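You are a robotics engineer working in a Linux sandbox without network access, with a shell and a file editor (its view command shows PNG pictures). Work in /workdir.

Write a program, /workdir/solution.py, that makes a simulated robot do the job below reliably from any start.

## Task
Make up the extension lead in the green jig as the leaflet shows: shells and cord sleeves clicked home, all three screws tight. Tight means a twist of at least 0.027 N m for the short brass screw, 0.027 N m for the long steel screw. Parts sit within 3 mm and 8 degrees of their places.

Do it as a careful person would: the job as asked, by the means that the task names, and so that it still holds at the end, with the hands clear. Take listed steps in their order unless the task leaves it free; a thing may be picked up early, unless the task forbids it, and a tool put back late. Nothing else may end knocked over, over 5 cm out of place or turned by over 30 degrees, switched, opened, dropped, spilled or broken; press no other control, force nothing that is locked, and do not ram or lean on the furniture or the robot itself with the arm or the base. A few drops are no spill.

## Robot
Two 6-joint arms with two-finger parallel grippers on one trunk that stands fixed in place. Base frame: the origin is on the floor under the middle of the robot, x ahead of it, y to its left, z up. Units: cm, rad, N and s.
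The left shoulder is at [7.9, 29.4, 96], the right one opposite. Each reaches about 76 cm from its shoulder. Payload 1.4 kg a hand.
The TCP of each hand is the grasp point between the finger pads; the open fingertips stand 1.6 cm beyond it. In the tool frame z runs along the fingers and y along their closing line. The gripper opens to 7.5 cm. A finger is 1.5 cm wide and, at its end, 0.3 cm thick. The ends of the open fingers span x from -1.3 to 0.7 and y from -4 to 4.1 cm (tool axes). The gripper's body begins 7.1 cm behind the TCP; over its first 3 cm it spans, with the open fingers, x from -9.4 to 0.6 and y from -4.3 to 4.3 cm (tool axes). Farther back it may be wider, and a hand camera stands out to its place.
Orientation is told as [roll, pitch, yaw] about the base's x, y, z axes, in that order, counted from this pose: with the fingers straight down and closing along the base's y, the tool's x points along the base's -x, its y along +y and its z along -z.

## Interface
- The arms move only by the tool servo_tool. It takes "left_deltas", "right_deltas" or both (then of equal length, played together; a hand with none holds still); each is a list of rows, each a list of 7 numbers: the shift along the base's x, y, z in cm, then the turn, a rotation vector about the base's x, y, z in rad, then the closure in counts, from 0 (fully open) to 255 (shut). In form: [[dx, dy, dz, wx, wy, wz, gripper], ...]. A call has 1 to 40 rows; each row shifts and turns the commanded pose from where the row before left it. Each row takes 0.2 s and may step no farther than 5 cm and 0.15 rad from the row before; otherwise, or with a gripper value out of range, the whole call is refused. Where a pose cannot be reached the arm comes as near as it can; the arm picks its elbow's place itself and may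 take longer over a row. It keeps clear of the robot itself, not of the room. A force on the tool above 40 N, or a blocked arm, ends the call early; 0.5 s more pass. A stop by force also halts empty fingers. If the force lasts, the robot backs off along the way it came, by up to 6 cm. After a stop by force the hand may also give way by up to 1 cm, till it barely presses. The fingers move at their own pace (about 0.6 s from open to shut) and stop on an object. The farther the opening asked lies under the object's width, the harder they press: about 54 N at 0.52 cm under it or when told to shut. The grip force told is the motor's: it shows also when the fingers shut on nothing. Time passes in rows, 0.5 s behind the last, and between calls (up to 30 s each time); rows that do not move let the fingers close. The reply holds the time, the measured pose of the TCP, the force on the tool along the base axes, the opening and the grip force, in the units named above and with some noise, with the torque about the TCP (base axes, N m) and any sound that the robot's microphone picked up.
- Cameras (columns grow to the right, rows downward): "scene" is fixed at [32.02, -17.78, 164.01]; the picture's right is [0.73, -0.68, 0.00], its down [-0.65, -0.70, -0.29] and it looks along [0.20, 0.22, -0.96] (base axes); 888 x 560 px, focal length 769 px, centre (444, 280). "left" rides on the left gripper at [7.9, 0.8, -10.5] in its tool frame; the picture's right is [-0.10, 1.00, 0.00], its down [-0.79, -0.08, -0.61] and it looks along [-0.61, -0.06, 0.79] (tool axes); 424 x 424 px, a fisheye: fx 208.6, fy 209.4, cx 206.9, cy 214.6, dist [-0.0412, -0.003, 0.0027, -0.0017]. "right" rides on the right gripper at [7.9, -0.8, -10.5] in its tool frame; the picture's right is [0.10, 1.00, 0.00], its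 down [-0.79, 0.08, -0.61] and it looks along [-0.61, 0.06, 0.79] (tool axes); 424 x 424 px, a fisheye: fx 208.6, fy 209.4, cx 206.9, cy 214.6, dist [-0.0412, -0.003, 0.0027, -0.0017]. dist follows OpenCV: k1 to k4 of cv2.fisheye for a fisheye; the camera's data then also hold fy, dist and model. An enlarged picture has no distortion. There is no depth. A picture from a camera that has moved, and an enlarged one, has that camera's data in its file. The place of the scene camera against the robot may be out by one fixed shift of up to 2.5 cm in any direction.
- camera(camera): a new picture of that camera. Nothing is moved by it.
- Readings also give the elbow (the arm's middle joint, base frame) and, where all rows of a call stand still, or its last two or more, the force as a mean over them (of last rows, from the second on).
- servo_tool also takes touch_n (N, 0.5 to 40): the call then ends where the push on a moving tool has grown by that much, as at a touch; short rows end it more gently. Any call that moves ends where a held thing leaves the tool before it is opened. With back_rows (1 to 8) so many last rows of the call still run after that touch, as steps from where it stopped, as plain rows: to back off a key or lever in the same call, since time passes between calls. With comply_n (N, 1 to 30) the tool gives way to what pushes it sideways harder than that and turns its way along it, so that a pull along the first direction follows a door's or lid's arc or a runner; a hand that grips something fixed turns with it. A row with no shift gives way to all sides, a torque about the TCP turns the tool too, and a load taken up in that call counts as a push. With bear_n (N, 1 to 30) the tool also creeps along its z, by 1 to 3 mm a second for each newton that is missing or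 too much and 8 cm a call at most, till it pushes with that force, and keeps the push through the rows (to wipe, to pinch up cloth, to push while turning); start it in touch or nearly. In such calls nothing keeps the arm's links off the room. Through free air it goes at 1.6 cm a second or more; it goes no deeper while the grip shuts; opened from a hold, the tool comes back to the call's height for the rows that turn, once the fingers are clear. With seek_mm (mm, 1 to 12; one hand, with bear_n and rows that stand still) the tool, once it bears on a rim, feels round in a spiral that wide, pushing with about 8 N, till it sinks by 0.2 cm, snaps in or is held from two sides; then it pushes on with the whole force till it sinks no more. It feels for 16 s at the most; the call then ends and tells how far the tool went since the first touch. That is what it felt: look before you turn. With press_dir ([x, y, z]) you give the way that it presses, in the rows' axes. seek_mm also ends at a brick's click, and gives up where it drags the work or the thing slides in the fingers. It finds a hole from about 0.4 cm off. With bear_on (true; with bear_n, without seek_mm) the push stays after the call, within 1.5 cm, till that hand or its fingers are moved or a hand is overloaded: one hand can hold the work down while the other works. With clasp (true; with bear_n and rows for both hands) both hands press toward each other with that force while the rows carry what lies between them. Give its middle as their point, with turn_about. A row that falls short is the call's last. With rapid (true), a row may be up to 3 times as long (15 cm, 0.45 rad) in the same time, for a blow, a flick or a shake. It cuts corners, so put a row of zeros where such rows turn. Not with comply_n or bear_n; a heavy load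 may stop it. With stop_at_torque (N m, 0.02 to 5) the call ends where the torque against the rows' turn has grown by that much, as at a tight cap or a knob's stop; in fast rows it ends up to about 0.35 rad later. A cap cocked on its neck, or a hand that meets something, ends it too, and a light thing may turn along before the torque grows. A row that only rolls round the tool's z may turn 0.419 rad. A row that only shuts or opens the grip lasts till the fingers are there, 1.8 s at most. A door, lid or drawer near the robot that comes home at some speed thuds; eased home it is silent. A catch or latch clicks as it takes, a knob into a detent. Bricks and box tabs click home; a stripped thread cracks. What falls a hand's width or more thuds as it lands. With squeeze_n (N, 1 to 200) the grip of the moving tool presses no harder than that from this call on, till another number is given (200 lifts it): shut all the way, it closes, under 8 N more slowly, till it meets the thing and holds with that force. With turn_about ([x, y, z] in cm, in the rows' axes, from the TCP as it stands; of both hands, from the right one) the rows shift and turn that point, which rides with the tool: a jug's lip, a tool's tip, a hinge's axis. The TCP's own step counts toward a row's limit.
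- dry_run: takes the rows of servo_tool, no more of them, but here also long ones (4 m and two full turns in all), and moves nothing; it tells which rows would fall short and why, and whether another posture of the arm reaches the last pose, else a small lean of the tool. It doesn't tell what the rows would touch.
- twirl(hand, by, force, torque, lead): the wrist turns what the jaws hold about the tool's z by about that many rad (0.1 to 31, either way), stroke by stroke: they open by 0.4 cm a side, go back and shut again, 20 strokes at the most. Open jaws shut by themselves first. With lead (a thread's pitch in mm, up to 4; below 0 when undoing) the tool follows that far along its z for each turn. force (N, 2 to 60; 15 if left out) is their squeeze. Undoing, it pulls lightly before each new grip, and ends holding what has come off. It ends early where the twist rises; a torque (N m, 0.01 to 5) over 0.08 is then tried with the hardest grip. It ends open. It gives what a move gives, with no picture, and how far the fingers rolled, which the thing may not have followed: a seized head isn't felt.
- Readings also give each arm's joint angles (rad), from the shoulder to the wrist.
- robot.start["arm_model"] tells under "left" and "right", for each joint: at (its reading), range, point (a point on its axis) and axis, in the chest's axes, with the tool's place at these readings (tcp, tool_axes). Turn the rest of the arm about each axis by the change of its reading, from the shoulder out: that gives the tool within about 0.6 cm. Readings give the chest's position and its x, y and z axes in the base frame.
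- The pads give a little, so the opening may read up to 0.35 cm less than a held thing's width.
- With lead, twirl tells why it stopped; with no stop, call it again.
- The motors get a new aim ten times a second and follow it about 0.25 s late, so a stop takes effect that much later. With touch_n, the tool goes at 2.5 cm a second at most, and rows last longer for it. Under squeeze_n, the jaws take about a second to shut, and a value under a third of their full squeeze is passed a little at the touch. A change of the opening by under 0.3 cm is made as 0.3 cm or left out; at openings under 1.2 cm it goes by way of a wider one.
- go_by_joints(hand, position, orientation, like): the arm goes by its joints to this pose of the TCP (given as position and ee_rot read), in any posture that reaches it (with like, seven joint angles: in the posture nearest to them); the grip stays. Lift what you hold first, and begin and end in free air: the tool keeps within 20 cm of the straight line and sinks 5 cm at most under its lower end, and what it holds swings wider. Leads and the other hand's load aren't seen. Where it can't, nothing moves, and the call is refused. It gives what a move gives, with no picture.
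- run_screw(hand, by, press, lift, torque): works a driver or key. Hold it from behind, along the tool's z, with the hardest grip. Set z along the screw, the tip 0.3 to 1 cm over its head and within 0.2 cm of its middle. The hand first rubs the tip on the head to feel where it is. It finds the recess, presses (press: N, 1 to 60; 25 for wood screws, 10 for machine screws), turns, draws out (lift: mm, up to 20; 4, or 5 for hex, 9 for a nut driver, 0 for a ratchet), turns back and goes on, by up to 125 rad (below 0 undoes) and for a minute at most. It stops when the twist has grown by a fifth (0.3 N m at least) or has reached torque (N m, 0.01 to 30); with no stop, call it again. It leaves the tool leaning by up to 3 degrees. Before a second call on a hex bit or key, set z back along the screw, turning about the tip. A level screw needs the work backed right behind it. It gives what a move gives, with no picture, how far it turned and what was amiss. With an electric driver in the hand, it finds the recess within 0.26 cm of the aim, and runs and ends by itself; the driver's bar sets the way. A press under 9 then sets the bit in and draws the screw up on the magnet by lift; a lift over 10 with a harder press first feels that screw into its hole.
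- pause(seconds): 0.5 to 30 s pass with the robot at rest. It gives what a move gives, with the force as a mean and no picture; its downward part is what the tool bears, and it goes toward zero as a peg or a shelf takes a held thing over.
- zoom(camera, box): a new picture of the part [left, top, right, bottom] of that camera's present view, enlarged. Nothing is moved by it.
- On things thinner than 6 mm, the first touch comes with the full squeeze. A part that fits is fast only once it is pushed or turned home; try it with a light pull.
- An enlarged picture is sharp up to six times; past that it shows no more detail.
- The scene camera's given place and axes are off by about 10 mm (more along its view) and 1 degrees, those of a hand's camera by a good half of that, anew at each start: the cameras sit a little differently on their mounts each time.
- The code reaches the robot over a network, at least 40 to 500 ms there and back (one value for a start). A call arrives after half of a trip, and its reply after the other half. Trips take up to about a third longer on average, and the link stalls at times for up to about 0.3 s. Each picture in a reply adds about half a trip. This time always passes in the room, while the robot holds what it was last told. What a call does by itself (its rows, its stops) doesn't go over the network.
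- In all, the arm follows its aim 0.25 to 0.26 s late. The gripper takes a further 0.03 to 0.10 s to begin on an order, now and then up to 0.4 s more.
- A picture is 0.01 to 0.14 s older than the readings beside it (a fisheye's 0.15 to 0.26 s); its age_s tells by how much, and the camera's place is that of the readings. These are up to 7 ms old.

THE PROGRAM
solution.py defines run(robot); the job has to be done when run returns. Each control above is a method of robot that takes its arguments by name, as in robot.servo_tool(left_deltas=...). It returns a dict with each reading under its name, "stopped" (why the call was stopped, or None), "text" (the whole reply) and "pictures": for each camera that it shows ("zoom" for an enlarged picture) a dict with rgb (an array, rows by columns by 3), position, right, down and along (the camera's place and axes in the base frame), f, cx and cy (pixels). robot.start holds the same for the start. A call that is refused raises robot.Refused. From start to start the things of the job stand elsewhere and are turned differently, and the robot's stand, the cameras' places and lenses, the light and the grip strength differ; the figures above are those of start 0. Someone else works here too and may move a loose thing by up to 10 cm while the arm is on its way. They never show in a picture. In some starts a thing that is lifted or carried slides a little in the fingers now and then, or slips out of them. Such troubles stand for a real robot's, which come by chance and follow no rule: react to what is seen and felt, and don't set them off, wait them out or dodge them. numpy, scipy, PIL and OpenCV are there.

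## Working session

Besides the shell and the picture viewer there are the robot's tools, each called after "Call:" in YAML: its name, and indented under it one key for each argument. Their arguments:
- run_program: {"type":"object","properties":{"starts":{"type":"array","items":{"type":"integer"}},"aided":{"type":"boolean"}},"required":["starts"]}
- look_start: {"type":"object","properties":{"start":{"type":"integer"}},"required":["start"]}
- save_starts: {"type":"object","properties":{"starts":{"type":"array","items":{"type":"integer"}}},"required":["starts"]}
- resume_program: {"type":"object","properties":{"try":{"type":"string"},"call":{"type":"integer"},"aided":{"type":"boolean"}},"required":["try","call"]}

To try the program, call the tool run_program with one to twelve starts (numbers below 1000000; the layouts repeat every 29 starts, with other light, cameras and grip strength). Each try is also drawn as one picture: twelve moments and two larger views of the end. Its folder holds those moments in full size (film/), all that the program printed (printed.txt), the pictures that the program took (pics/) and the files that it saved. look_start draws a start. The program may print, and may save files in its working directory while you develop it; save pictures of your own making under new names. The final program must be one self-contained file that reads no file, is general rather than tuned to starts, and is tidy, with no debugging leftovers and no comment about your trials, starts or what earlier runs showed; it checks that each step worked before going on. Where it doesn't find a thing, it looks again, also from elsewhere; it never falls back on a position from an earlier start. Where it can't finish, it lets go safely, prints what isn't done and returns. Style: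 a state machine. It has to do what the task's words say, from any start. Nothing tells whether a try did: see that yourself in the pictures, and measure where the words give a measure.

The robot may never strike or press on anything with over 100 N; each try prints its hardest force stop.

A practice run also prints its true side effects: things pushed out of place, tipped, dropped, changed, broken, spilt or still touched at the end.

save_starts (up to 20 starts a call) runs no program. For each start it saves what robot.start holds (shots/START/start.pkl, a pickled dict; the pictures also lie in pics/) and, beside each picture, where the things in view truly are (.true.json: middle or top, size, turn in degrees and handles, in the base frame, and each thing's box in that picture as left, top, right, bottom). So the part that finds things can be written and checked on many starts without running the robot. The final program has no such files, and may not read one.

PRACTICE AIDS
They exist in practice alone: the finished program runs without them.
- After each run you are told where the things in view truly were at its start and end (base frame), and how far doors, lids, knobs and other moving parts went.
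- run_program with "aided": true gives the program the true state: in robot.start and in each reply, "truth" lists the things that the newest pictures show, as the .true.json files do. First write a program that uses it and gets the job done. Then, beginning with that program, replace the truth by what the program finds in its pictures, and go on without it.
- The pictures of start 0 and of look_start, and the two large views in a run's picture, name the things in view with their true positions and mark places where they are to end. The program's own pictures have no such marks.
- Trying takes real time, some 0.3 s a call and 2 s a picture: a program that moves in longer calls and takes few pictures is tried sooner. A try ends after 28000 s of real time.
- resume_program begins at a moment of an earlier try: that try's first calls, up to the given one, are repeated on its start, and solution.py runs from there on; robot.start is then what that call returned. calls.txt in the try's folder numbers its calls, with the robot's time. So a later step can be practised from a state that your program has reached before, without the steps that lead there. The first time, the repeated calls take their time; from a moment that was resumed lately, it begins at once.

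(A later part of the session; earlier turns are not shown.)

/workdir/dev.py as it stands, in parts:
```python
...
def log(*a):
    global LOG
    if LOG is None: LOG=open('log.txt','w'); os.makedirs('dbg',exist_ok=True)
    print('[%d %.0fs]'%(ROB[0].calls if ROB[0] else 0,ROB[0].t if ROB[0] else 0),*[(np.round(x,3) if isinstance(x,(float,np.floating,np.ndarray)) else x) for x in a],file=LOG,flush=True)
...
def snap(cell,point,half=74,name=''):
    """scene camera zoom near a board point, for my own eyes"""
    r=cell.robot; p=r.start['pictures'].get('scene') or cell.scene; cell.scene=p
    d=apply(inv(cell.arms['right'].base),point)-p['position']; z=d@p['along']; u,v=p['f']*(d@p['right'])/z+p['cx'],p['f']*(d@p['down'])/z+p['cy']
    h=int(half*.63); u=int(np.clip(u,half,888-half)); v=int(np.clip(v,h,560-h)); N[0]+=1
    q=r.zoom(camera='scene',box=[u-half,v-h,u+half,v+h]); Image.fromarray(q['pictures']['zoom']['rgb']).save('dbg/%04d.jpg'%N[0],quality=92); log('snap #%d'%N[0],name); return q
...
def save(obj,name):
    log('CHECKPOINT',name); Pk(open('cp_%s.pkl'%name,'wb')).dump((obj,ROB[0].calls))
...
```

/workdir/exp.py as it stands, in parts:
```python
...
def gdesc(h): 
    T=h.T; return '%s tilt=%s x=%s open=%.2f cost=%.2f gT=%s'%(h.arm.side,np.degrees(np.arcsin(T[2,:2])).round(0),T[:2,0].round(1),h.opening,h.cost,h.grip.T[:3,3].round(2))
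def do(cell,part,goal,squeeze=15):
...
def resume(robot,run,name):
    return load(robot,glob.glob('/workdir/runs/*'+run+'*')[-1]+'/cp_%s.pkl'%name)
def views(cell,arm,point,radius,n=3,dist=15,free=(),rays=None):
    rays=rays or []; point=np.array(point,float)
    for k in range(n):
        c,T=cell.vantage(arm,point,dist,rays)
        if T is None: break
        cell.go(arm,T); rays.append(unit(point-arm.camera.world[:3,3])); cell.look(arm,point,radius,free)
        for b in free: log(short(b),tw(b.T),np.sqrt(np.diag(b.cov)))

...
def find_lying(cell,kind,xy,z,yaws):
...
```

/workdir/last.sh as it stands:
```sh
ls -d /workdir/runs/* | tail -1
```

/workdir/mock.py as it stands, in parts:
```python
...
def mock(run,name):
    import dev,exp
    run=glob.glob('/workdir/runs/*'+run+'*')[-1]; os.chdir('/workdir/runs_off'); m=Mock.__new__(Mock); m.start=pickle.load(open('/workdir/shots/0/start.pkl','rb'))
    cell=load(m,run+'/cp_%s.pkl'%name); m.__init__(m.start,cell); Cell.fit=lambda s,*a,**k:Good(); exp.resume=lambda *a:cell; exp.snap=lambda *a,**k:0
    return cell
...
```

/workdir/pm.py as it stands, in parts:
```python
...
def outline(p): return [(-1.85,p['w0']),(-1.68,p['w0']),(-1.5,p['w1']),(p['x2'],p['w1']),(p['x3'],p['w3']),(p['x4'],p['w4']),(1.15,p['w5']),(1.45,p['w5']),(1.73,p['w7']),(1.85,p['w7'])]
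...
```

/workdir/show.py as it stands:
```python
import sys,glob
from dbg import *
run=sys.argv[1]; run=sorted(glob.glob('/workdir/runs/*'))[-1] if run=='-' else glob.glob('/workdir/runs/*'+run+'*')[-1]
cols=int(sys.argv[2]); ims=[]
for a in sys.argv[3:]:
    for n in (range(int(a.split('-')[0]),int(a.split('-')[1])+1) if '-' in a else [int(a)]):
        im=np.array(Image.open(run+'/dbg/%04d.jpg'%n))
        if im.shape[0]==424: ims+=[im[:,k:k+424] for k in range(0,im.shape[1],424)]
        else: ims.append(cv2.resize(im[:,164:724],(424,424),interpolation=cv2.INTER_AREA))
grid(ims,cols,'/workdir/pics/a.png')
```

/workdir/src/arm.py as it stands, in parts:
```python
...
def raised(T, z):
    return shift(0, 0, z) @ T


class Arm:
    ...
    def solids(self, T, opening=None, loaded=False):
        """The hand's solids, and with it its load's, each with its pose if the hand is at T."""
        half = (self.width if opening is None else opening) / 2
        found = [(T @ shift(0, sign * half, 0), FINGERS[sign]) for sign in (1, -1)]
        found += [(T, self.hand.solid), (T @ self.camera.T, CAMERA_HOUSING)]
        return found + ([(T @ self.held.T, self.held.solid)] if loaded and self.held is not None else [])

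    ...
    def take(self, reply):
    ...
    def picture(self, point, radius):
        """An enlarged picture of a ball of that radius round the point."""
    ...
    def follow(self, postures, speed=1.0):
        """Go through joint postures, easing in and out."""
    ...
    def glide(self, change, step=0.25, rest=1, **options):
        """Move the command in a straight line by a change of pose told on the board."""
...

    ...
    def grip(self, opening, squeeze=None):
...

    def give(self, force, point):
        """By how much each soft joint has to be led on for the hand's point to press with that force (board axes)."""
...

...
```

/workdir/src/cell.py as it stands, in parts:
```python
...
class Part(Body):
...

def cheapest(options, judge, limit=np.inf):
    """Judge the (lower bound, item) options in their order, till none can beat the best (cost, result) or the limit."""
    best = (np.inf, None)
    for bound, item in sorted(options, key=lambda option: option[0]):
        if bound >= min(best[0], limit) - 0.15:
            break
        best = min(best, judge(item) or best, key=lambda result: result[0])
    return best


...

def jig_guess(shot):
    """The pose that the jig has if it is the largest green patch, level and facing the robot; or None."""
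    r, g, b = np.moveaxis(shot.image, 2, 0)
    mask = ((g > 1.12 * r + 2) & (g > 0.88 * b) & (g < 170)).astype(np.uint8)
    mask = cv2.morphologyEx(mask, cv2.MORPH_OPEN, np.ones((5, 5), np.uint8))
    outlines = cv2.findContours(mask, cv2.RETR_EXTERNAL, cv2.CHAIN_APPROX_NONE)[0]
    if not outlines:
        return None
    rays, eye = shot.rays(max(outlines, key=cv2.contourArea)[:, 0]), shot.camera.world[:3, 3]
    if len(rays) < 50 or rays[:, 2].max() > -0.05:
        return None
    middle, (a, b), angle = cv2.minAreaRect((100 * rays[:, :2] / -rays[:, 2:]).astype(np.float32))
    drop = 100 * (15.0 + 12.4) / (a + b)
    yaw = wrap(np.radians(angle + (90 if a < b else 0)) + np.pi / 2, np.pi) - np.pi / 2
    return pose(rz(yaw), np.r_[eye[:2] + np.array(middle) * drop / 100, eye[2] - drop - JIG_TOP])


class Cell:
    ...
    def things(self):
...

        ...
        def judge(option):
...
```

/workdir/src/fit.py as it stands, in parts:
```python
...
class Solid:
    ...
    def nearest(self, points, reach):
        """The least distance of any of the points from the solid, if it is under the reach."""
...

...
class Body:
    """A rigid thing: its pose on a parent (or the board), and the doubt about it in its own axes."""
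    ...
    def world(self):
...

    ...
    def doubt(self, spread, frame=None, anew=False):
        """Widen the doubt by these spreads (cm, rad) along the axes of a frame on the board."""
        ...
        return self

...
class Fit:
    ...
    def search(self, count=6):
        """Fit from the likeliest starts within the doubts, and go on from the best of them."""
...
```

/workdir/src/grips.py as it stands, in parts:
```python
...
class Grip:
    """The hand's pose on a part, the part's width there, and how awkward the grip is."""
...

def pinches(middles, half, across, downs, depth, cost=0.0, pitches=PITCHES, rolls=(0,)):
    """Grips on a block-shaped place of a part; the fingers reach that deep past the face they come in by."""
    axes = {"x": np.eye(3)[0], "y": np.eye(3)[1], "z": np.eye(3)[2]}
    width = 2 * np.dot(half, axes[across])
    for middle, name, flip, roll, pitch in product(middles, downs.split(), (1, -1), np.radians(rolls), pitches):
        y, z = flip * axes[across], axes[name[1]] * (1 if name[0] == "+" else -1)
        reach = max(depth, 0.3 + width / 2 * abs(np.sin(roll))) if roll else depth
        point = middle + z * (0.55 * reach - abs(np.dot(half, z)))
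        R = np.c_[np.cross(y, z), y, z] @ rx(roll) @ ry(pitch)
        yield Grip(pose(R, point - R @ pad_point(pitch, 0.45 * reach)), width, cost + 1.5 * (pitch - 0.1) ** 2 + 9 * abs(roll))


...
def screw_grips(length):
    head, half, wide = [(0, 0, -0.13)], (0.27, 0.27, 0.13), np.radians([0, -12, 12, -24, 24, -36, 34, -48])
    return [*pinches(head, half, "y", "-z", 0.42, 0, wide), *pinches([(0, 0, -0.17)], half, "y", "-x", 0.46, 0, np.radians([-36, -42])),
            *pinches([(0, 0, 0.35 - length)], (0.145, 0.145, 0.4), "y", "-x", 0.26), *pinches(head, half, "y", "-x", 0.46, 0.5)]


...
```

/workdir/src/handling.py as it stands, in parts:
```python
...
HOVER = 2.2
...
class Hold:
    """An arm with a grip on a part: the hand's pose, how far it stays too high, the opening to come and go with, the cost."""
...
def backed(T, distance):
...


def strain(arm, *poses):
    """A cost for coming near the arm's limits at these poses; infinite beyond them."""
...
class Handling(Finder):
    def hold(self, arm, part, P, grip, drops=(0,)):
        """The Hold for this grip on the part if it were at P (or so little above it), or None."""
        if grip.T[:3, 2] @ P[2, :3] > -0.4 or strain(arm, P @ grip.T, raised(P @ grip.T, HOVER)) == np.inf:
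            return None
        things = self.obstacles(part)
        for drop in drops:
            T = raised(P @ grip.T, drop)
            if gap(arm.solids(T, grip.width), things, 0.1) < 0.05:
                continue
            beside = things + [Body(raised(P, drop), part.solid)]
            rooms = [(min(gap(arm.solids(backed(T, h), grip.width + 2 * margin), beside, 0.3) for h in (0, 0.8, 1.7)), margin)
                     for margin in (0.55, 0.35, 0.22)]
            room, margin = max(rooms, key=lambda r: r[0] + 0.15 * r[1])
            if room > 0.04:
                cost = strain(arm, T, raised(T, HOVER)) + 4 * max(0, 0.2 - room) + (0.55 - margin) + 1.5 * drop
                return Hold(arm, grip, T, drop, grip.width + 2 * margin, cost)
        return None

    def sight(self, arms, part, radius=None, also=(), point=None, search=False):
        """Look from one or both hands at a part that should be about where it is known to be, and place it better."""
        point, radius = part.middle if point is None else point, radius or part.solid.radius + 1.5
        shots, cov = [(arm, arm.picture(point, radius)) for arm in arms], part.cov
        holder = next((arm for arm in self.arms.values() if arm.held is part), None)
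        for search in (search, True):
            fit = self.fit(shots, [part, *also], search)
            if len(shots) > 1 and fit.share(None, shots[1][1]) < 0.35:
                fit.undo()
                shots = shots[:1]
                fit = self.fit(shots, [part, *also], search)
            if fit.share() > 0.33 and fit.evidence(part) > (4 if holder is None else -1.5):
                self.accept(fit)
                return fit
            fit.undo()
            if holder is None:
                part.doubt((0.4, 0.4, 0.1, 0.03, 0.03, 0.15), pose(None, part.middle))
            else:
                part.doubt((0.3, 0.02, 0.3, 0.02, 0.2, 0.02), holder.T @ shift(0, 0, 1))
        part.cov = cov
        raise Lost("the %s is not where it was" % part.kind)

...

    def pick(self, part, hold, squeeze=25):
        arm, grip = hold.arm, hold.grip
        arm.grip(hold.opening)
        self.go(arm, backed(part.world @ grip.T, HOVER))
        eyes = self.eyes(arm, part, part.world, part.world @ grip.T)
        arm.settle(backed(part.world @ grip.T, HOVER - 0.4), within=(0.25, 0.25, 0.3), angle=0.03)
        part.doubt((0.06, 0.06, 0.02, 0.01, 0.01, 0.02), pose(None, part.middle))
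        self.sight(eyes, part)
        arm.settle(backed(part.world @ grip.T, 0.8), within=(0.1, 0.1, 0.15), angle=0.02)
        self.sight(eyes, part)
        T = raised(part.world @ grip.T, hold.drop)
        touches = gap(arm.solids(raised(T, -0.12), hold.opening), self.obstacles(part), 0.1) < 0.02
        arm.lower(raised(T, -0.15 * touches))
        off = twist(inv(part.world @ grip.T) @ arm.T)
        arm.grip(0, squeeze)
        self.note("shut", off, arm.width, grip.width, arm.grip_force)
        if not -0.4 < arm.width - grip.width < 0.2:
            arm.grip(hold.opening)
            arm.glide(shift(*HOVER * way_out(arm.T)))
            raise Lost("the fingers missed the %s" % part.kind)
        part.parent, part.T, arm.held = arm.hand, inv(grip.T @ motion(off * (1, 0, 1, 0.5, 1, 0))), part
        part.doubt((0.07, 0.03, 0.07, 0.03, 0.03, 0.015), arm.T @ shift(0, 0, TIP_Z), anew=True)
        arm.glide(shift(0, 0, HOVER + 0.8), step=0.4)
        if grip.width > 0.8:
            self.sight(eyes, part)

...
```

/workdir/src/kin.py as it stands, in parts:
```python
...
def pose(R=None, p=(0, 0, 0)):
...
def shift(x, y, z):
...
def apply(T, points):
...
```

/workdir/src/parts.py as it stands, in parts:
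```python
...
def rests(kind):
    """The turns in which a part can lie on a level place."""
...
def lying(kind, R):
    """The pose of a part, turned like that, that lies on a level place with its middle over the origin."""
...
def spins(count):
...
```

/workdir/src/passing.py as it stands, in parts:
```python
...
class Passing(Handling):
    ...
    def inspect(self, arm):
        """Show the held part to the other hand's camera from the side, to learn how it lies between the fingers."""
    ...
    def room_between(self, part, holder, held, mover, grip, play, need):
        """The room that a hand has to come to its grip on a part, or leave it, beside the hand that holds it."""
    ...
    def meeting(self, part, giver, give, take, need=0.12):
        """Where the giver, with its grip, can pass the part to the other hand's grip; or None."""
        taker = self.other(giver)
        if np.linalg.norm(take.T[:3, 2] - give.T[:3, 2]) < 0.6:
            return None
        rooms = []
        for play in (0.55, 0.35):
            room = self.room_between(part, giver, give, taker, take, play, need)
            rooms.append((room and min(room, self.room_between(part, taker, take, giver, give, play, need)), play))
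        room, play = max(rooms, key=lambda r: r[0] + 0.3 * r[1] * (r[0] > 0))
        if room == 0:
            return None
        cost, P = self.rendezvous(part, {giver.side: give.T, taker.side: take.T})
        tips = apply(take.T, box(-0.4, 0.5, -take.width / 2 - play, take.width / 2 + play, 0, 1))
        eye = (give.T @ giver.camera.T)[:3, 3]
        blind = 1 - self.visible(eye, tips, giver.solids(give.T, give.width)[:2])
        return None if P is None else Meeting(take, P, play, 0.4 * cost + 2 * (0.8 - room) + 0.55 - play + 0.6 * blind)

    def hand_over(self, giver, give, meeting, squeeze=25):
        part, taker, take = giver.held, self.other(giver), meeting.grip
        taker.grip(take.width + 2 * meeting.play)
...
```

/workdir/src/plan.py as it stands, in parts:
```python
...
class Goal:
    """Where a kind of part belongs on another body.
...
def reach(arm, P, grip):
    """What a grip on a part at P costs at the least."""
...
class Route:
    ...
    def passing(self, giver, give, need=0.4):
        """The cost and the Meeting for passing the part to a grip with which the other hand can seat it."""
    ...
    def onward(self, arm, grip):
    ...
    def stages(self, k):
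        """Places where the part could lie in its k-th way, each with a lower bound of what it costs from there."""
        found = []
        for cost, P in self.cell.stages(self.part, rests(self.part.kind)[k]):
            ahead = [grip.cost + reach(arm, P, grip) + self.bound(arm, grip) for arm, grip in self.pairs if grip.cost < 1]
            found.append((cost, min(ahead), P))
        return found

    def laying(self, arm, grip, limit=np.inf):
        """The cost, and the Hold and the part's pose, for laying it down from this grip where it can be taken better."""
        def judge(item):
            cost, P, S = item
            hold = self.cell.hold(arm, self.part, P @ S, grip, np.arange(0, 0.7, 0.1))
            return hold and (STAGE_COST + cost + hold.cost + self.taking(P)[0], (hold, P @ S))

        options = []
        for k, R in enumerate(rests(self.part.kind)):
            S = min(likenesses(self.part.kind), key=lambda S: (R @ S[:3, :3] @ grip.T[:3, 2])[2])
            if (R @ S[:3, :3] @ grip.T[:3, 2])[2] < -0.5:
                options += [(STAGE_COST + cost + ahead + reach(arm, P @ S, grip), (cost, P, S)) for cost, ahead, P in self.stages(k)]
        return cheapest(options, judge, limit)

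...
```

```bash
cd /workdir; cat > solution.py <<'E'
import sys; sys.path.insert(0,'/workdir')
from exp import *
def run(robot):
    cell=resume(robot,'027_start0','closed'); cell.__class__=Planner
    cell.P['white upper shell'].T=shift(0,0,PLUG_SEAM); cell.P['cream upper shell'].T=shift(0,0,BLOCK_SEAM)
    for kind,x,y,z,yaw in (('prong',51.5,6.3,0,98),('rail',49.3,27.2,-1,156),('prong',46.6,7.3,0,139),('rail',48.4,12.8,0,2),('brass screw',53,20.7,0,-68)):
        cell.parts.append(Part(kind,pose(rz(np.radians(yaw+90)),(-7-y,x-53.8,z))@lying(kind,rests(kind)[0])).doubt((1,1,1,1,1,1)))
    s=find_lying(cell,'steel screw',(-28.45,1.35),0,(153,-27)); cell.P['s1']=s
    g=Goal('steel screw',cell.P['cream upper shell'],[shift(0.9,0,1.81)@S for S in spins(12)],1.12,.2)
    do(cell,s,g)
    views(cell,cell.arms['right'],s.middle,2.5,2,15,[s],[-UP])
    save(cell,'screw')
E
cat > t6.py <<'E'
import cProfile,pstats,re,mock
src=open('/workdir/solution.py').read(); run,name=re.search(r"resume\(robot,'(\w+)','(\w+)'\)",src).groups()
mock.mock(run,name); g={}; exec(src,g); cProfile.run("g['run'](None)",'/tmp/prof'); pstats.Stats('/tmp/prof').sort_stats('cumtime').print_stats(28)
E
python3 t6.py | cut -c1-130 | grep -v '^$' | sed 's#/workdir/src/##' | tail -29; head -8 runs_off/log.txt
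```

```text
   ncalls  tottime  percall  cumtime  percall filename:lineno(function)
        1    0.000    0.000   46.685   46.685 {built-in method builtins.exec}
        1    0.000    0.000   46.685   46.685 <string>:1(<module>)
        1    0.000    0.000   46.685   46.685 <string>:3(run)
        1    0.000    0.000   45.958   45.958 /workdir/exp.py:13(do)
    20920    3.925    0.000   39.492    0.002 cell.py:32(gap)
   281/25    0.026    0.000   38.611    1.544 cell.py:22(cheapest)
       29    0.003    0.000   36.257    1.250 plan.py:104(taking)
      671    0.005    0.000   35.908    0.054 plan.py:106(judge)
        2    0.000    0.000   35.367   17.684 plan.py:135(first_hold)
       11    0.002    0.000   32.544    2.959 plan.py:121(laying)
       32    0.001    0.000   31.018    0.969 plan.py:123(judge)
      850    0.044    0.000   28.663    0.034 handling.py:41(hold)
182731/140306    0.083    0.000   22.674    0.000 {built-in method builtins.min}
     6192    0.030    0.000   22.452    0.004 handling.py:51(<genexpr>)
   242846    5.665    0.000   18.408    0.000 fit.py:102(nearest)
      426    0.005    0.000   11.639    0.027 plan.py:100(onward)
       72    0.107    0.001   11.598    0.161 plan.py:86(passing)
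     9629    0.050    0.000   11.336    0.001 plan.py:90(judge)
     5747    0.074    0.000    9.279    0.002 passing.py:88(meeting)
    97603    0.107    0.000    7.874    0.000 fit.py:98(distance)
    11238    0.082    0.000    7.590    0.001 passing.py:77(room_between)
   838151    6.702    0.000    6.983    0.000 kin.py:52(apply)
    97603    2.516    0.000    6.636    0.000 fit.py:95(piece_distances)
   511955    5.509    0.000    5.509    0.000 {method 'reduce' of 'numpy.ufunc' objects}
       22    0.001    0.000    5.014    0.228 cell.py:206(travel)
        3    0.000    0.000    4.948    1.649 plan.py:149(next_step)
   242876    0.211    0.000    4.441    0.000 {method 'all' of 'numpy.ndarray' objects}
       31    0.015    0.000    4.398    0.142 cell.py:214(clear)
[270 7s] route steel screw 5.679
[270 7s] plan 29.9s left tilt=[19.  0.] x=[-0.8  0.4] open=1.39 cost=0.61 gT=[ 1.53  0.   -1.22] 0.29
[273 20s] spotter inf
[282 32s] shut [-0.043 -0.001  0.13   0.    -0.     0.   ] 0.19 0.29 20.0
[289 50s] in hand [-0.04  0.    0.13  0.01 -0.02 -0.  ]
[289 50s] step lay 5.218
[289 50s] step 4.8s
[289 50s] left tilt=[19. -0.] x=[-0.5  0.8] open=1.39 cost=0.70 gT=[ 1.39 -0.   -1.23] [ -8.05  -8.28   0.29  86.18 -49.76  93.84]
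```

```bash
cd /workdir; python3 - <<'E'
s=open('src/cell.py').read()
a=s.index("def cheapest"); b=s.index("def jig_guess")
s=s[:a]+'''def cheapest(options, judge, limit=np.inf, patience=12):
    """Judge the (lower bound, item) options in their order, till none is likely to beat the best (cost, result) or the limit."""
    best, idle = (np.inf, None), 0
    for bound, item in sorted(options, key=lambda option: option[0]):
        if bound >= min(best[0], limit) - 0.15 or idle > patience:
            break
        result = judge(item)
        if result and result[0] < best[0]:
            best, idle = result, 0
        elif result and best[1] is not None:
            idle += 1
    return best


def gap(movers, things, reach=0.5):
    """The least distance, up to the reach, between solids at given poses and the things."""
    least = reach
    for thing in things:
        back, B = inv(thing.world), thing.solid
        for T, A in movers:
            T = back @ T
            middle, half = T[:3, :3] @ A.middle + T[:3, 3], np.abs(T[:3, :3]) @ (A.high - A.middle) + least
            low, high = middle - half, middle + half
            if (low < B.high).all() and (high > B.low).all():
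                least = B.nearest(apply(T, A.outline), least)
                least = A.nearest(apply(inv(T), B.outline[((B.outline > low) & (B.outline < high)).all(1)]), least)
                if least < 0:
                    return least
    return least


'''+s[b:]
open('src/cell.py','w').write(s)
s=open('src/handling.py').read()
a=s.index("            rooms = [(min(gap("); b=s.index("    def sight")
s=s[:a]+'''            rooms = []
            for margin in (0.55, 0.35, 0.22):
                room = 0.25
                for height in (0.2, 0.9, 1.8):
                    room = room > 0.04 and gap(arm.solids(backed(T, height), grip.width + 2 * margin), beside, room)
                if room > 0.04 and gap(arm.solids(T, grip.width + 2 * margin)[:2], beside, 0.1) > 0.02:
                    rooms.append((4 * max(0, 0.2 - room) + 0.55 - margin, margin))
                    if room >= 0.2:
                        break
            if rooms:
                cost, margin = min(rooms)
                return Hold(arm, grip, T, drop, grip.width + 2 * margin, cost + strain(arm, T, raised(T, HOVER)) + 1.5 * drop)
        return None

'''+s[b:]
open('src/handling.py','w').write(s)
s=open('src/passing.py').read()
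s=s.replace("if np.linalg.norm(take.T[:3, 2] - give.T[:3, 2]) < 0.6:","if np.linalg.norm(take.T[:3, 2] - give.T[:3, 2]) < 0.6 or np.linalg.norm((take.T - give.T)[:3] @ (0, 0, 1.1, 1)) < 1:")
open('src/passing.py','w').write(s)
s=open('src/grips.py').read()
s=s.replace("rolls=(0,)):","rolls=(0,), flips=(1, -1)):").replace("downs.split(), (1, -1),","downs.split(), flips,").replace('"-z", 0.42, 0, wide)','"-z", 0.42, 0, wide, flips=(1,))')
open('src/grips.py','w').write(s)
s=open('src/plan.py').read()
s=s.replace('''            ahead = [grip.cost + reach(arm, P, grip) + self.bound(arm, grip) for arm, grip in self.pairs if grip.cost < 1]
            found.append((cost, min(ahead), P))''','''            options = [(grip.cost + reach(arm, P, grip), (arm, grip)) for arm, grip in self.pairs if grip.cost < 1.2]
            options = [(own + self.bound(*pair), (own, pair)) for own, pair in options if own < np.inf]
            found.append((cost, cheapest(options, lambda item: (item[0] + self.onward(*item[1]), item))[0], P))''')
s=s.replace("return cheapest(options, judge, limit)","return cheapest(options, judge, limit, 3)")
open('src/plan.py','w').write(s)
E
python3 t6.py | cut -c1-130 | grep -v '^$' | sed 's#/workdir/src/##' | tail -29 | head -20; grep -v 'put\|shut\|in hand\|spotter' runs_off/log.txt | head -12
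```

```text
   ncalls  tottime  percall  cumtime  percall filename:lineno(function)
        1    0.000    0.000   11.357   11.357 {built-in method builtins.exec}
        1    0.000    0.000   11.357   11.357 <string>:1(<module>)
        1    0.000    0.000   11.357   11.357 <string>:3(run)
        1    0.000    0.000   10.855   10.855 /workdir/exp.py:13(do)
     5254    2.926    0.001    7.906    0.002 cell.py:36(gap)
   231/72    0.008    0.000    7.366    0.102 cell.py:22(cheapest)
        1    0.000    0.000    6.951    6.951 plan.py:136(first_hold)
        4    0.001    0.000    6.696    1.674 plan.py:122(laying)
       13    0.001    0.000    4.362    0.336 plan.py:104(taking)
      300    0.017    0.000    4.347    0.014 handling.py:41(hold)
      227    0.002    0.000    4.222    0.019 plan.py:106(judge)
       12    0.000    0.000    3.616    0.301 plan.py:124(judge)
        1    0.006    0.006    3.051    3.051 plan.py:113(stages)
       58    0.076    0.001    3.045    0.053 plan.py:86(passing)
      469    0.003    0.000    3.043    0.006 plan.py:100(onward)
     4796    0.014    0.000    2.905    0.001 plan.py:90(judge)
    41150    0.644    0.000    2.632    0.000 fit.py:102(nearest)
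     1970    0.028    0.000    2.532    0.001 passing.py:88(meeting)
       15    0.001    0.000    2.524    0.168 cell.py:211(travel)
[270 7s] route steel screw 4.263
[270 7s] plan 7.0s left tilt=[7. 0.] x=[-0.9  0.5] open=1.39 cost=0.13 gT=[ 1.54  0.   -1.37] 0.29
[289 53s] step pass 4.112
[289 53s] step 1.0s
[306 81s] taken [ 0.015  0.009 -0.04  -0.    -0.    -0.   ] 0.41 0.54 20.0
[315 105s] step seat 0.001
[315 105s] step 0.0s
[315 105s] right tilt=[-47.  -0.] x=[-0.  -0.7] open=1.64 cost=0.00 gT=[-0.74  0.    1.09]
[333 134s] seat steel screw [0. 0. 0. 0. 0. 0.]
[335 137s] steel screw [ 0.9   0.    1.81  0.    0.   90.  ] [0.106 0.106 0.15  0.04  0.04  0.04 ]
[337 143s] steel screw [ 0.9   0.    1.81  0.    0.   90.  ] [0.106 0.106 0.15  0.04  0.04  0.04 ]
[337 143s] CHECKPOINT screw
```

Call:
resume_program:
  try: "027_start0"
  call: 266

```text
start 0: the program ran to its end; ended at 794 s after 150 calls; force stops 0; side effects: none; picture: runs/037_start0/film.png
truly, at the start (base frame, cm): brass prong middle [51.5, 6.3, 73.3], turned 98.0 degrees; brass contact rail middle [49.3, 27.2, 72.2], turned 156.0 degrees; brass prong middle [46.6, 7.3, 73.3], turned 139.0 degrees; brass contact rail middle [48.4, 12.8, 73.5], turned 2.0 degrees; white lower shell middle [60.8, 4.5, 74.0], turned -90.0 degrees; cream lower shell middle [61.0, 13.5, 74.0], turned -90.0 degrees; white upper shell middle [54.6, 4.5, 74.0], turned -90.0 degrees; cream upper shell middle [54.3, 13.5, 73.6], turned -90.0 degrees; white cord sleeve middle [57.0, -21.1, 74.0], turned -90.0 degrees; black cord sleeve middle [51.2, -21.6, 74.0], turned -90.0 degrees; long steel screw middle [55.1, 21.5, 73.2], turned 63.0 degrees; long steel screw middle [42.3, 21.3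, 72.2], turned 157.0 degrees; yellow flat screwdriver middle [60.1, 21.8, 79.7], turned -90.0 degrees; green jig middle [53.8, -7.0, 74.4], turned -90.0 degrees; lead work board middle [53.8, -10.0, 74.6], turned -90.0 degrees; short grey cord middle [53.8, -34.6, 73.3]
truly, at the end (base frame, cm): brass prong middle [51.5, 6.3, 73.3], turned 98.0 degrees; brass contact rail middle [49.3, 27.2, 72.2], turned 156.0 degrees; brass prong middle [46.6, 7.3, 73.3], turned 139.0 degrees; brass contact rail middle [48.4, 12.8, 73.5], turned 2.0 degrees; white lower shell middle [57.0, -9.2, 74.8], turned -90.0 degrees; cream lower shell middle [51.2, -7.0, 74.9], turned -90.0 degrees; white upper shell middle [57.0, -9.2, 75.5], turned -90.0 degrees; cream upper shell middle [51.2, -7.0, 75.9], turned -90.0 degrees; white cord sleeve middle [57.0, -21.1, 74.0], turned -90.0 degrees; black cord sleeve middle [51.2, -21.6, 74.0], turned -90.0 degrees; long steel screw middle [51.2, -7.9, 75.9], turned 68.0 degrees; long steel screw middle [42.3, 21.3, 72.2], turned 157.0 degrees; green jig middle [53.8, -7.0, 74.4], turned -90.0 degrees; lead work board middle [53.8, -10.0, 74.6], turned -90.0 degrees; yellow flat screwdriver middle [60.1, 21.8, 79.7], turned -90.0 degrees; orange tester screwdriver middle [68.0, 25.1, 72.6], turned -12.0 degrees
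```

```bash
cd /workdir; cut -c1-150 $(./last.sh)/log.txt | tail -n +4
```

```text
[270 492s] route steel screw 4.264
[270 492s] plan 6.2s left tilt=[ 7. -0.] x=[-0.9  0.5] open=1.39 cost=0.13 gT=[ 1.54  0.   -1.37] 0.29
[273 517s] spotter inf
[276 520s] look #4 l 0.59 u2=4 steel_screw:0.56/395(24) | s:0.01,-0.04,0.02,2.9,-0.1,0.4 h:-0.10,0.08,-0.03,-0.1,-0.1,0.1
[279 524s] look #5 l 0.62 u2=2 steel_screw:0.56/412(25) | s:0.01,0.01,-0.01,0.0,-0.2,0.5 h:-0.02,0.02,-0.02,-0.0,-0.0,0.1
[293 542s] shut [-0.018  0.03   0.087  0.     0.005  0.002] 0.17 0.29 18.7
[298 558s] look #6 r 0.70 u2=16 jig:0.85/202(29) steel_screw:0.57/176(14) f:0.86/240(33) f:0.86/559(57) | s:-0.04,0.02,0.04,-0.8,1.0,0.4 h:-0.08,0.10,
[300 563s] look #7 r 0.65 u2=25 jig:0.86/148(23) steel_screw:0.52/218(14) f:0.94/197(32) f:0.75/521(45) | s:-0.01,-0.01,-0.01,-0.0,0.8,0.4 h:0.08,0.45
[300 563s] in hand [-0.02  0.01 -0.    0.97  2.07 -0.58]
[300 563s] step lay 4.067
[300 563s] step 1.0s
[300 563s] left tilt=[ 9. -1.] x=[-0.5  0.8] open=1.39 cost=0.09 gT=[ 1.54 -0.01 -1.35] [ -8.05  -8.28   0.29  86.18 -49.76  93.84]
[302 578s] spotter 1.496
[306 585s] look #8 l 0.46/0.54 u2=56 board:0.58/1662(63) jig:0.41/780(25) steel_screw:0.45/176(9) f:0.74/371(36) f:0.59/178(15) | s:-0.01,-0.04,-0.03,
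[310 589s] look #9 l 0.39/0.54 u2=15 board:0.57/1590(55) jig:0.41/939(27) steel_screw:0.44/173(9) f:0.71/369(34) f:0.62/183(17) | s:-0.00,-0.00,-0.00,
[316 596s] put (array([ 0.025, -0.01 , -0.13 ]), array([-0.001, -0.002, -0.   ])) [-0.9   -0.198  0.105]
[320 600s] look #10 l 0.47/0.54 u2=29 board:0.59/1731(61) jig:0.40/1093(28) steel_screw:0.49/568(29) f:0.70/362(33) f:0.67/188(19) | s:0.02,0.09,-0.03
[320 600s] seat steel screw [ 0.023  0.087 -0.032  0.01   0.015  0.031]
[320 600s] route steel screw 1.841
[320 600s] plan 1.4s left tilt=[-6. -2.] x=[ 0.5 -0.9] open=1.39 cost=0.20 gT=[ 1.56  0.   -1.47] 0.29
[322 612s] spotter 1.29
[326 614s] look #11 l 0.53/0.53 u2=18 jig:0.42/1007(36) steel_screw:0.45/565(25) f:0.58/153(13) f:0.73/362(34) | s:-0.01,-0.00,-0.00,1.1,0.4,0.5 h:0.1
[335 624s] look #12 l 0.52/0.53 u2=14 jig:0.40/995(30) steel_screw:0.51/587(31) f:0.62/192(17) f:0.67/408(32) | s:-0.00,0.00,0.00,-0.1,0.1,3.0 h:0.02,
[344 636s] shut [-0.054  0.056 -0.025  0.     0.003 -0.001] 0.15 0.29 31.9
[349 651s] look #13 r 0.77 u2=22 jig:0.84/173(25) steel_screw:0.63/221(19) f:0.92/271(40) f:0.88/551(58) | s:-0.02,0.00,0.08,0.2,-1.5,-0.1 h:-0.05,-0.
[351 656s] look #14 r 0.67 u2=20 jig:0.82/150(22) steel_screw:0.64/197(18) f:0.85/186(27) f:0.74/528(45) | s:0.03,-0.05,0.02,0.5,0.8,0.3 h:-0.09,0.17,
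[351 656s] in hand [-0.16  0.03  0.02 -0.03  0.82  0.66]
[351 656s] step pass 1.294
[351 656s] step 2.3s
[359 683s] look #15 r 0.67/0.70 u2=29 jig:0.65/1273(72) steel_screw:0.63/216(22) f:0.54/349(21) f:0.59/376(25) f:0.75/337(34) f:0.69/308(29) | s:-0.02
[363 693s] look #16 r 0.61/0.67 u2=27 jig:0.57/1003(52) steel_screw:0.58/334(28) f:0.46/405(16) f:0.40/413(12) f:0.54/369(21) f:0.70/333(31) | s:-0.01
[369 699s] look #17 r 0.56/0.68 u2=33 jig:0.53/801(40) steel_screw:0.57/411(31) f:0.48/441(19) f:0.39/456(12) f:0.60/435(29) f:0.63/380(28) | s:-0.00,
[376 709s] taken [-0.034  0.005  0.026 -0.002 -0.003 -0.   ] 0.47 0.54 17.0
[383 730s] look #18 l 0.70 u2=17 jig:0.47/721(24) steel_screw:0.85/151(23) f:0.82/491(49) | s:-0.07,0.00,-0.05,-0.1,0.0,-0.1 h:-0.12,-0.08,-0.10,0.0,-
[385 736s] look #19 l 0.72 u2=22 jig:0.54/721(31) steel_screw:0.91/139(24) f:0.73/489(42) f:0.90/207(32) | s:0.00,-0.02,-0.00,0.0,0.1,-0.0 h:0.02,-0.0
[385 736s] in hand [ 0.04 -0.02 -0.01  0.02 -0.11 -0.08]
[385 736s] step seat 0.103
[385 736s] step 0.0s
[385 736s] right tilt=[12. -1.] x=[-1.  0.] open=1.64 cost=0.10 gT=[-0.15  0.02  1.26]
[387 751s] spotter 2.01
[392 759s] look #20 r 0.84/0.59 u2=44 jig:0.56/1175(47) cream_upper:0.88/2026(154) steel_screw:0.52/338(23) f:0.61/363(26) f:0.73/351(34) | s:0.01,0.0
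[400 767s] look #21 r 0.84/0.60 u2=16 jig:0.54/1386(47) cream_upper:0.86/2035(149) steel_screw:0.49/331(20) f:0.61/354(26) f:0.75/341(35) | s:0.00,-0.
[408 778s] put (array([-0.04 , -0.007, -0.116]), array([0.003, 0.001, 0.   ])) [-1.003 -0.861 -1.128]
[412 782s] look #22 r 0.84/0.57 u2=20 cream_upper:0.85/2069(148) steel_screw:0.46/329(16) jig:0.54/1337(39) f:0.58/244(18) f:0.74/222(25) | s:0.28,0.0
[412 782s] seat steel screw [ 0.279  0.043  0.226 -0.004  0.095  0.004]
[414 788s] look #23 r 0.54 u2=17 jig:0.33/401(6) steel_screw:0.11/261(-8) | s:-0.00,0.00,-0.01,-0.1,-0.3,-0.0 h:-0.05,-0.00,0.09,0.0,-0.3,0.1
[414 788s] steel screw [   0.62   -0.04    2.03    8.06    0.48 -179.65] [0.005 0.004 0.008 0.016 0.011 0.034]
[416 794s] look #24 r 0.65 u2=5 jig:0.33/123(3) steel_screw:0.06/274(-12) | s:-0.00,0.00,-0.00,0.1,-0.0,0.0 h:-0.12,0.07,-0.01,0.0,0.0,-0.3
[416 794s] steel screw [   0.62   -0.04    2.03    8.01    0.37 -179.63] [0.004 0.004 0.005 0.009 0.009 0.034]
[416 794s] CHECKPOINT screw
```

```bash
cd /workdir; python3 show.py - 4 17 18 21-24
```

```text
(no output)
```

View /workdir/pics/a.png

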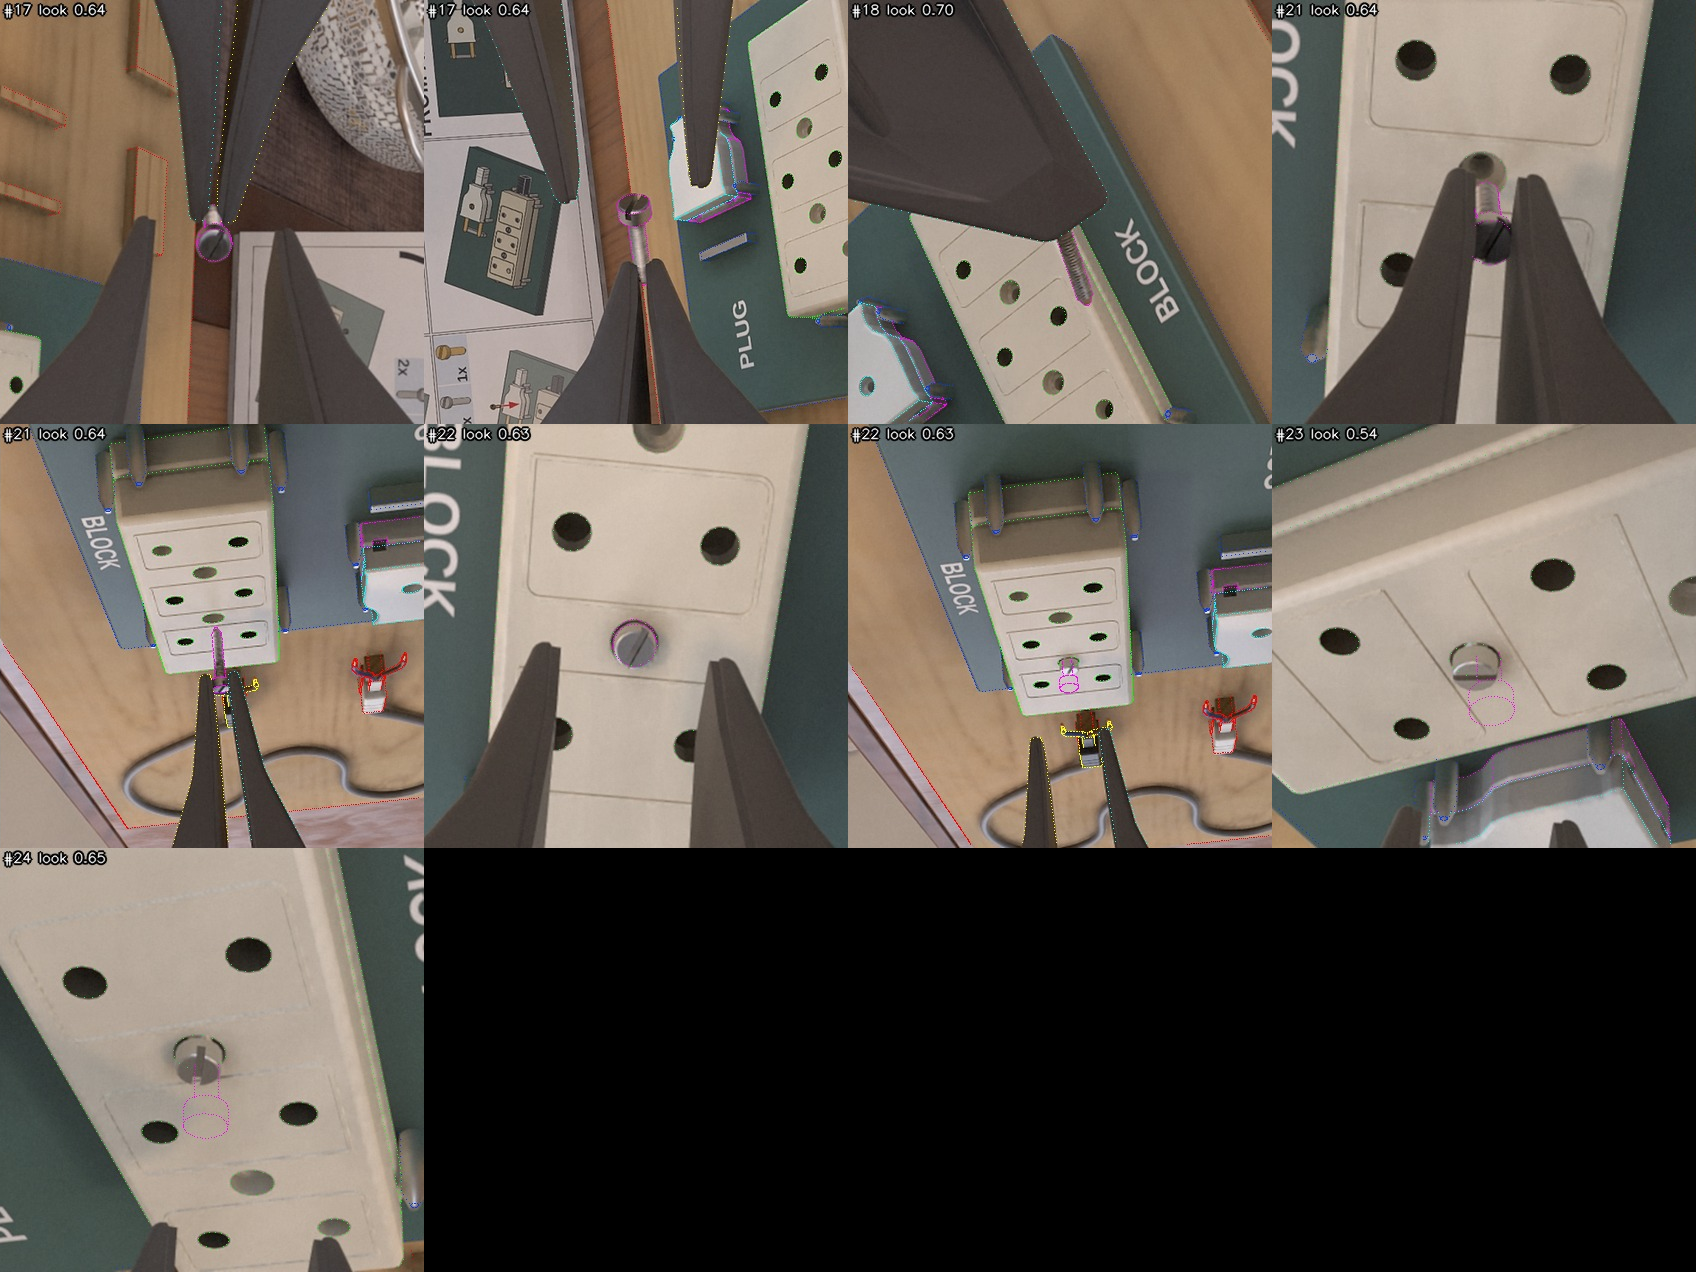

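```bash
cd /workdir
python3 - <<'E'
s=open('/workdir/src/handling.py').read()
s=s.replace("def pick(self, part, hold, squeeze=25):","def pick(self, part, hold, squeeze=25, lift=3.0):").replace("arm.glide(shift(0, 0, HOVER + 0.8), step=0.4)\n        if grip","arm.glide(shift(0, 0, lift), step=0.4)\n        if grip")
open('/workdir/src/handling.py','w').write(s)
E
cat > solution.py <<'E'
import sys; sys.path.insert(0,'/workdir')
from exp import *
def run(robot):
    cell=resume(robot,'037_start0','screw'); L,R=cell.arms['left'],cell.arms['right']
    s=cell.P['s1']; s.T=shift(0.9,0,1.37); s.doubt((.02,.02,.05,.01,.01,.01),anew=True)
    d=cell.P['screwdriver']; d.doubt((.05,.05,.03,.02,.02,.01))
    def passing(give):
        def judge(take):
            m=cell.meeting(d,L,give,take,.3); return m and (m.cost,m)
        return cheapest([(0,Grip(S@WORKING_GRIP.T,2.06)) for S in spins(12)],judge)
    def judge(g):
        h=cell.hold(L,d,d.world,g); return h and (g.cost+h.cost+passing(g)[0],h)
    opts=[Grip(S@g.T,g.width,g.cost) for g in GRIPS['screwdriver'] for S in spins(18)]
    c,h=cheapest([(g.cost+strain(L,d.world@g.T,raised(d.world@g.T,6)),g) for g in opts],judge); log(c,gdesc(h))
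    R.grip(OPEN); cell.pick(d,h,25,5.5); give=Grip(inv(d.T),2.06); log('in hand',tw(inv(h.grip.T)@give.T))
    c,m=passing(give); log(c,tw(m.P),tw(m.grip.T))
    cell.hand_over(L,give,m,200); snap(cell,d.middle)
    save(cell,'driver0')
    cell.inspect(R); log('in hand',tw(inv(m.grip.T)@inv(d.T)))
    for k in range(3):
        R.follow([R.q+(0,0,0,0,0,-.5*np.sign(R.q[5]) if k==0 else last)]) if 0 else None
    L.picture(d.world[:3,3],1)
    save(cell,'driver')
E
python3 mock.py 15000 2>&1 | cut -c1-200 | tail -12
```

```text
Traceback (most recent call last):
  File "/workdir/mock.py", line 44, in <module>
    mock(run,name); g={}; exec(src,g); g['run'](None); print(open('log.txt').read()[-int(sys.argv[1]):] if len(sys.argv)>1 else 'ok')
                                       ~~~~~~~~^^^^^^
  File "<string>", line 14, in run
  File "/workdir/exp.py", line 12, in gdesc
    T=h.T; return '%s tilt=%s x=%s open=%.2f cost=%.2f gT=%s'%(h.arm.side,np.degrees(np.arcsin(T[2,:2])).round(0),T[:2,0].round(1),h.opening,h.cost,h.grip.T[:3,3].round(2))
      ^^^
AttributeError: 'NoneType' object has no attribute 'T'
```

```bash
cd /workdir; cat > t5.py <<'E'
from mock import *
cell=mock('037_start0','screw'); L,R=cell.arms['left'],cell.arms['right']; d=cell.P['screwdriver']
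for g in GRIPS['screwdriver']:
    ok=[S for S in spins(18) if cell.hold(L,d,d.world,Grip(S@g.T,2.06))]
    rooms=[(cell.room_between(d,L,g,R,Grip(S@WORKING_GRIP.T,2.06),.55,.01),cell.room_between(d,R,Grip(S@WORKING_GRIP.T,2.06),L,g,.55,.01)) for S in spins(6)]
    print(g.T[:3,3],g.T[:3,2].round(2),g.T[2,0].round(1),len(ok),np.round(rooms,1).ravel())
E
python3 t5.py
```

```text
[-0.525  0.     8.817] [ 0.42  0.   -0.91] -0.4 6 [0. 0. 0. 0. 0. 0. 0. 0. 0. 0. 0. 0.]
[-0.615  0.     8.667] [ 0.64  0.   -0.77] -0.6 7 [0. 0. 0. 0. 0. 0. 0. 0. 0. 0. 0. 0.]
[-0.664  0.     8.498] [ 0.82  0.   -0.57] -0.8 7 [0. 0. 0. 0. 0. 0. 0. 0. 0. 0. 0. 0.]
[-0.666  0.     8.323] [ 0.94  0.   -0.34] -0.9 0 [0. 0. 0. 0. 0. 0. 0. 0. 0. 0. 0. 0.]
[-0.624  0.     8.153] [ 1.    0.   -0.09] -1.0 0 [0. 0. 0. 0. 0. 0. 0. 0. 0. 0. 0. 0.]
[0.018 0.    9.071] [ 0.42  0.   -0.91] 0.4 1 [0. 0. 0. 0. 0. 0. 0. 0. 0. 0. 0. 0.]
[-0.156  0.     9.052] [ 0.64  0.   -0.77] 0.6 2 [0. 0. 0. 0. 0. 0. 0. 0. 0. 0. 0. 0.]
[-0.319  0.     8.99 ] [ 0.82  0.   -0.57] 0.8 1 [0. 0. 0. 0. 0. 0. 0. 0. 0. 0. 0. 0.]
[-0.461  0.     8.887] [ 0.94  0.   -0.34] 0.9 0 [0.  0.  0.  0.  0.  0.  0.3 0.2 0.  0.  0.  0. ]
[-0.572  0.     8.751] [ 1.    0.   -0.09] 1.0 0 [0.  0.  0.  0.  0.  0.  0.3 0.1 0.  0.  0.  0. ]
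[-0.525  0.     9.617] [ 0.42  0.   -0.91] -0.4 6 [0. 0. 0. 0. 0. 0. 0. 0. 0. 0. 0. 0.]
[-0.615  0.     9.467] [ 0.64  0.   -0.77] -0.6 7 [0. 0. 0. 0. 0. 0. 0. 0. 0. 0. 0. 0.]
[-0.664  0.     9.298] [ 0.82  0.   -0.57] -0.8 7 [0. 0. 0. 0. 0. 0. 0. 0. 0. 0. 0. 0.]
[-0.666  0.     9.123] [ 0.94  0.   -0.34] -0.9 0 [0. 0. 0. 0. 0. 0. 0. 0. 0. 0. 0. 0.]
[-0.624  0.     8.953] [ 1.    0.   -0.09] -1.0 0 [0. 0. 0. 0. 0. 0. 0. 0. 0. 0. 0. 0.]
[0.018 0.    9.871] [ 0.42  0.   -0.91] 0.4 1 [0. 0. 0. 0. 0. 0. 0. 0. 0. 0. 0. 0.]
[-0.156  0.     9.852] [ 0.64  0.   -0.77] 0.6 2 [0. 0. 0. 0. 0. 0. 0. 0. 0. 0. 0. 0.]
[-0.319  0.     9.79 ] [ 0.82  0.   -0.57] 0.8 1 [0. 0. 0. 0. 0. 0. 0. 0. 0. 0. 0. 0.]
[-0.461  0.     9.687] [ 0.94  0.   -0.34] 0.9 0 [0.  0.  0.  0.  0.  0.  0.2 0.  0.  0.  0.  0. ]
[-0.572  0.     9.551] [ 1.    0.   -0.09] 1.0 0 [0.  0.  0.  0.  0.  0.  0.3 0.  0.  0.  0.  0. ]
```

```bash
cd /workdir; cat > t5.py <<'E'
from mock import *
cell=mock('037_start0','screw'); L,R=cell.arms['left'],cell.arms['right']; d=cell.P['screwdriver']
names=['f+','f-','palm','cam']
for h,sl in product((7.2,8.4),(60,70,80,90)):
    Rm=ry(-np.radians(sl))@DOWN; g=pose(Rm,(0,0,h)-Rm@(-.1,0,.9)); out=[]
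    for S in spins(8)[:5]:
        T=S@WORKING_GRIP.T
        out.append(min((round(gap([a],[Body(*b)],3),1),n+'/'+m) for a,n in zip(L.solids(g,2.06),names) for b,m in zip(R.solids(T,3.1),names)))
    print(h,sl,round(gap(L.solids(d.world@g,2.06),[cell.board],3),1),[(float(a),b) for a,b in out])
print(gap(R.solids(WORKING_GRIP.T,3.1)[:2],[Body(np.eye(4),d.solid)],2),WORKING_GRIP.T)
E
python3 t5.py
```

```text
7.2 60 1.8 [(-2.5, 'palm/palm'), (-1.6, 'f+/palm'), (-1.6, 'f+/palm'), (-1.6, 'f+/palm'), (-1.6, 'f+/palm')]
7.2 70 1.8 [(-1.9, 'palm/cam'), (-1.4, 'f-/palm'), (-1.3, 'f+/palm'), (-1.4, 'f+/palm'), (-1.4, 'f+/palm')]
7.2 80 1.9 [(-0.8, 'f+/f+'), (-1.2, 'f-/palm'), (-0.7, 'f-/f+'), (-1.2, 'f+/palm'), (-0.8, 'f+/f-')]
7.2 90 2.1 [(-0.6, 'f+/f+'), (-0.5, 'f-/f+'), (-0.5, 'f-/f+'), (-0.4, 'f+/f+'), (-0.2, 'f+/f-')]
8.4 60 3 [(-2.6, 'palm/cam'), (-1.6, 'f+/palm'), (-1.6, 'f+/palm'), (-1.6, 'f+/palm'), (-1.6, 'f+/palm')]
8.4 70 3 [(-2.7, 'palm/cam'), (-1.4, 'palm/palm'), (-0.9, 'f+/palm'), (-1.4, 'palm/palm'), (-1.2, 'f+/palm')]
8.4 80 3 [(-1.2, 'f+/palm'), (-1.3, 'f-/palm'), (-0.6, 'f+/f+'), (-1.3, 'f+/palm'), (-1.2, 'f+/palm')]
8.4 90 3 [(-0.6, 'f+/f+'), (-0.6, 'f+/f+'), (-0.7, 'f-/f+'), (-0.5, 'f+/palm'), (-0.3, 'f+/f-')]
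0.5184300000000002 [[-1.   0.   0.  -4.4]
 [ 0.   1.   0.   0. ]
 [ 0.   0.  -1.   7.9]
 [ 0.   0.   0.   1. ]]
```

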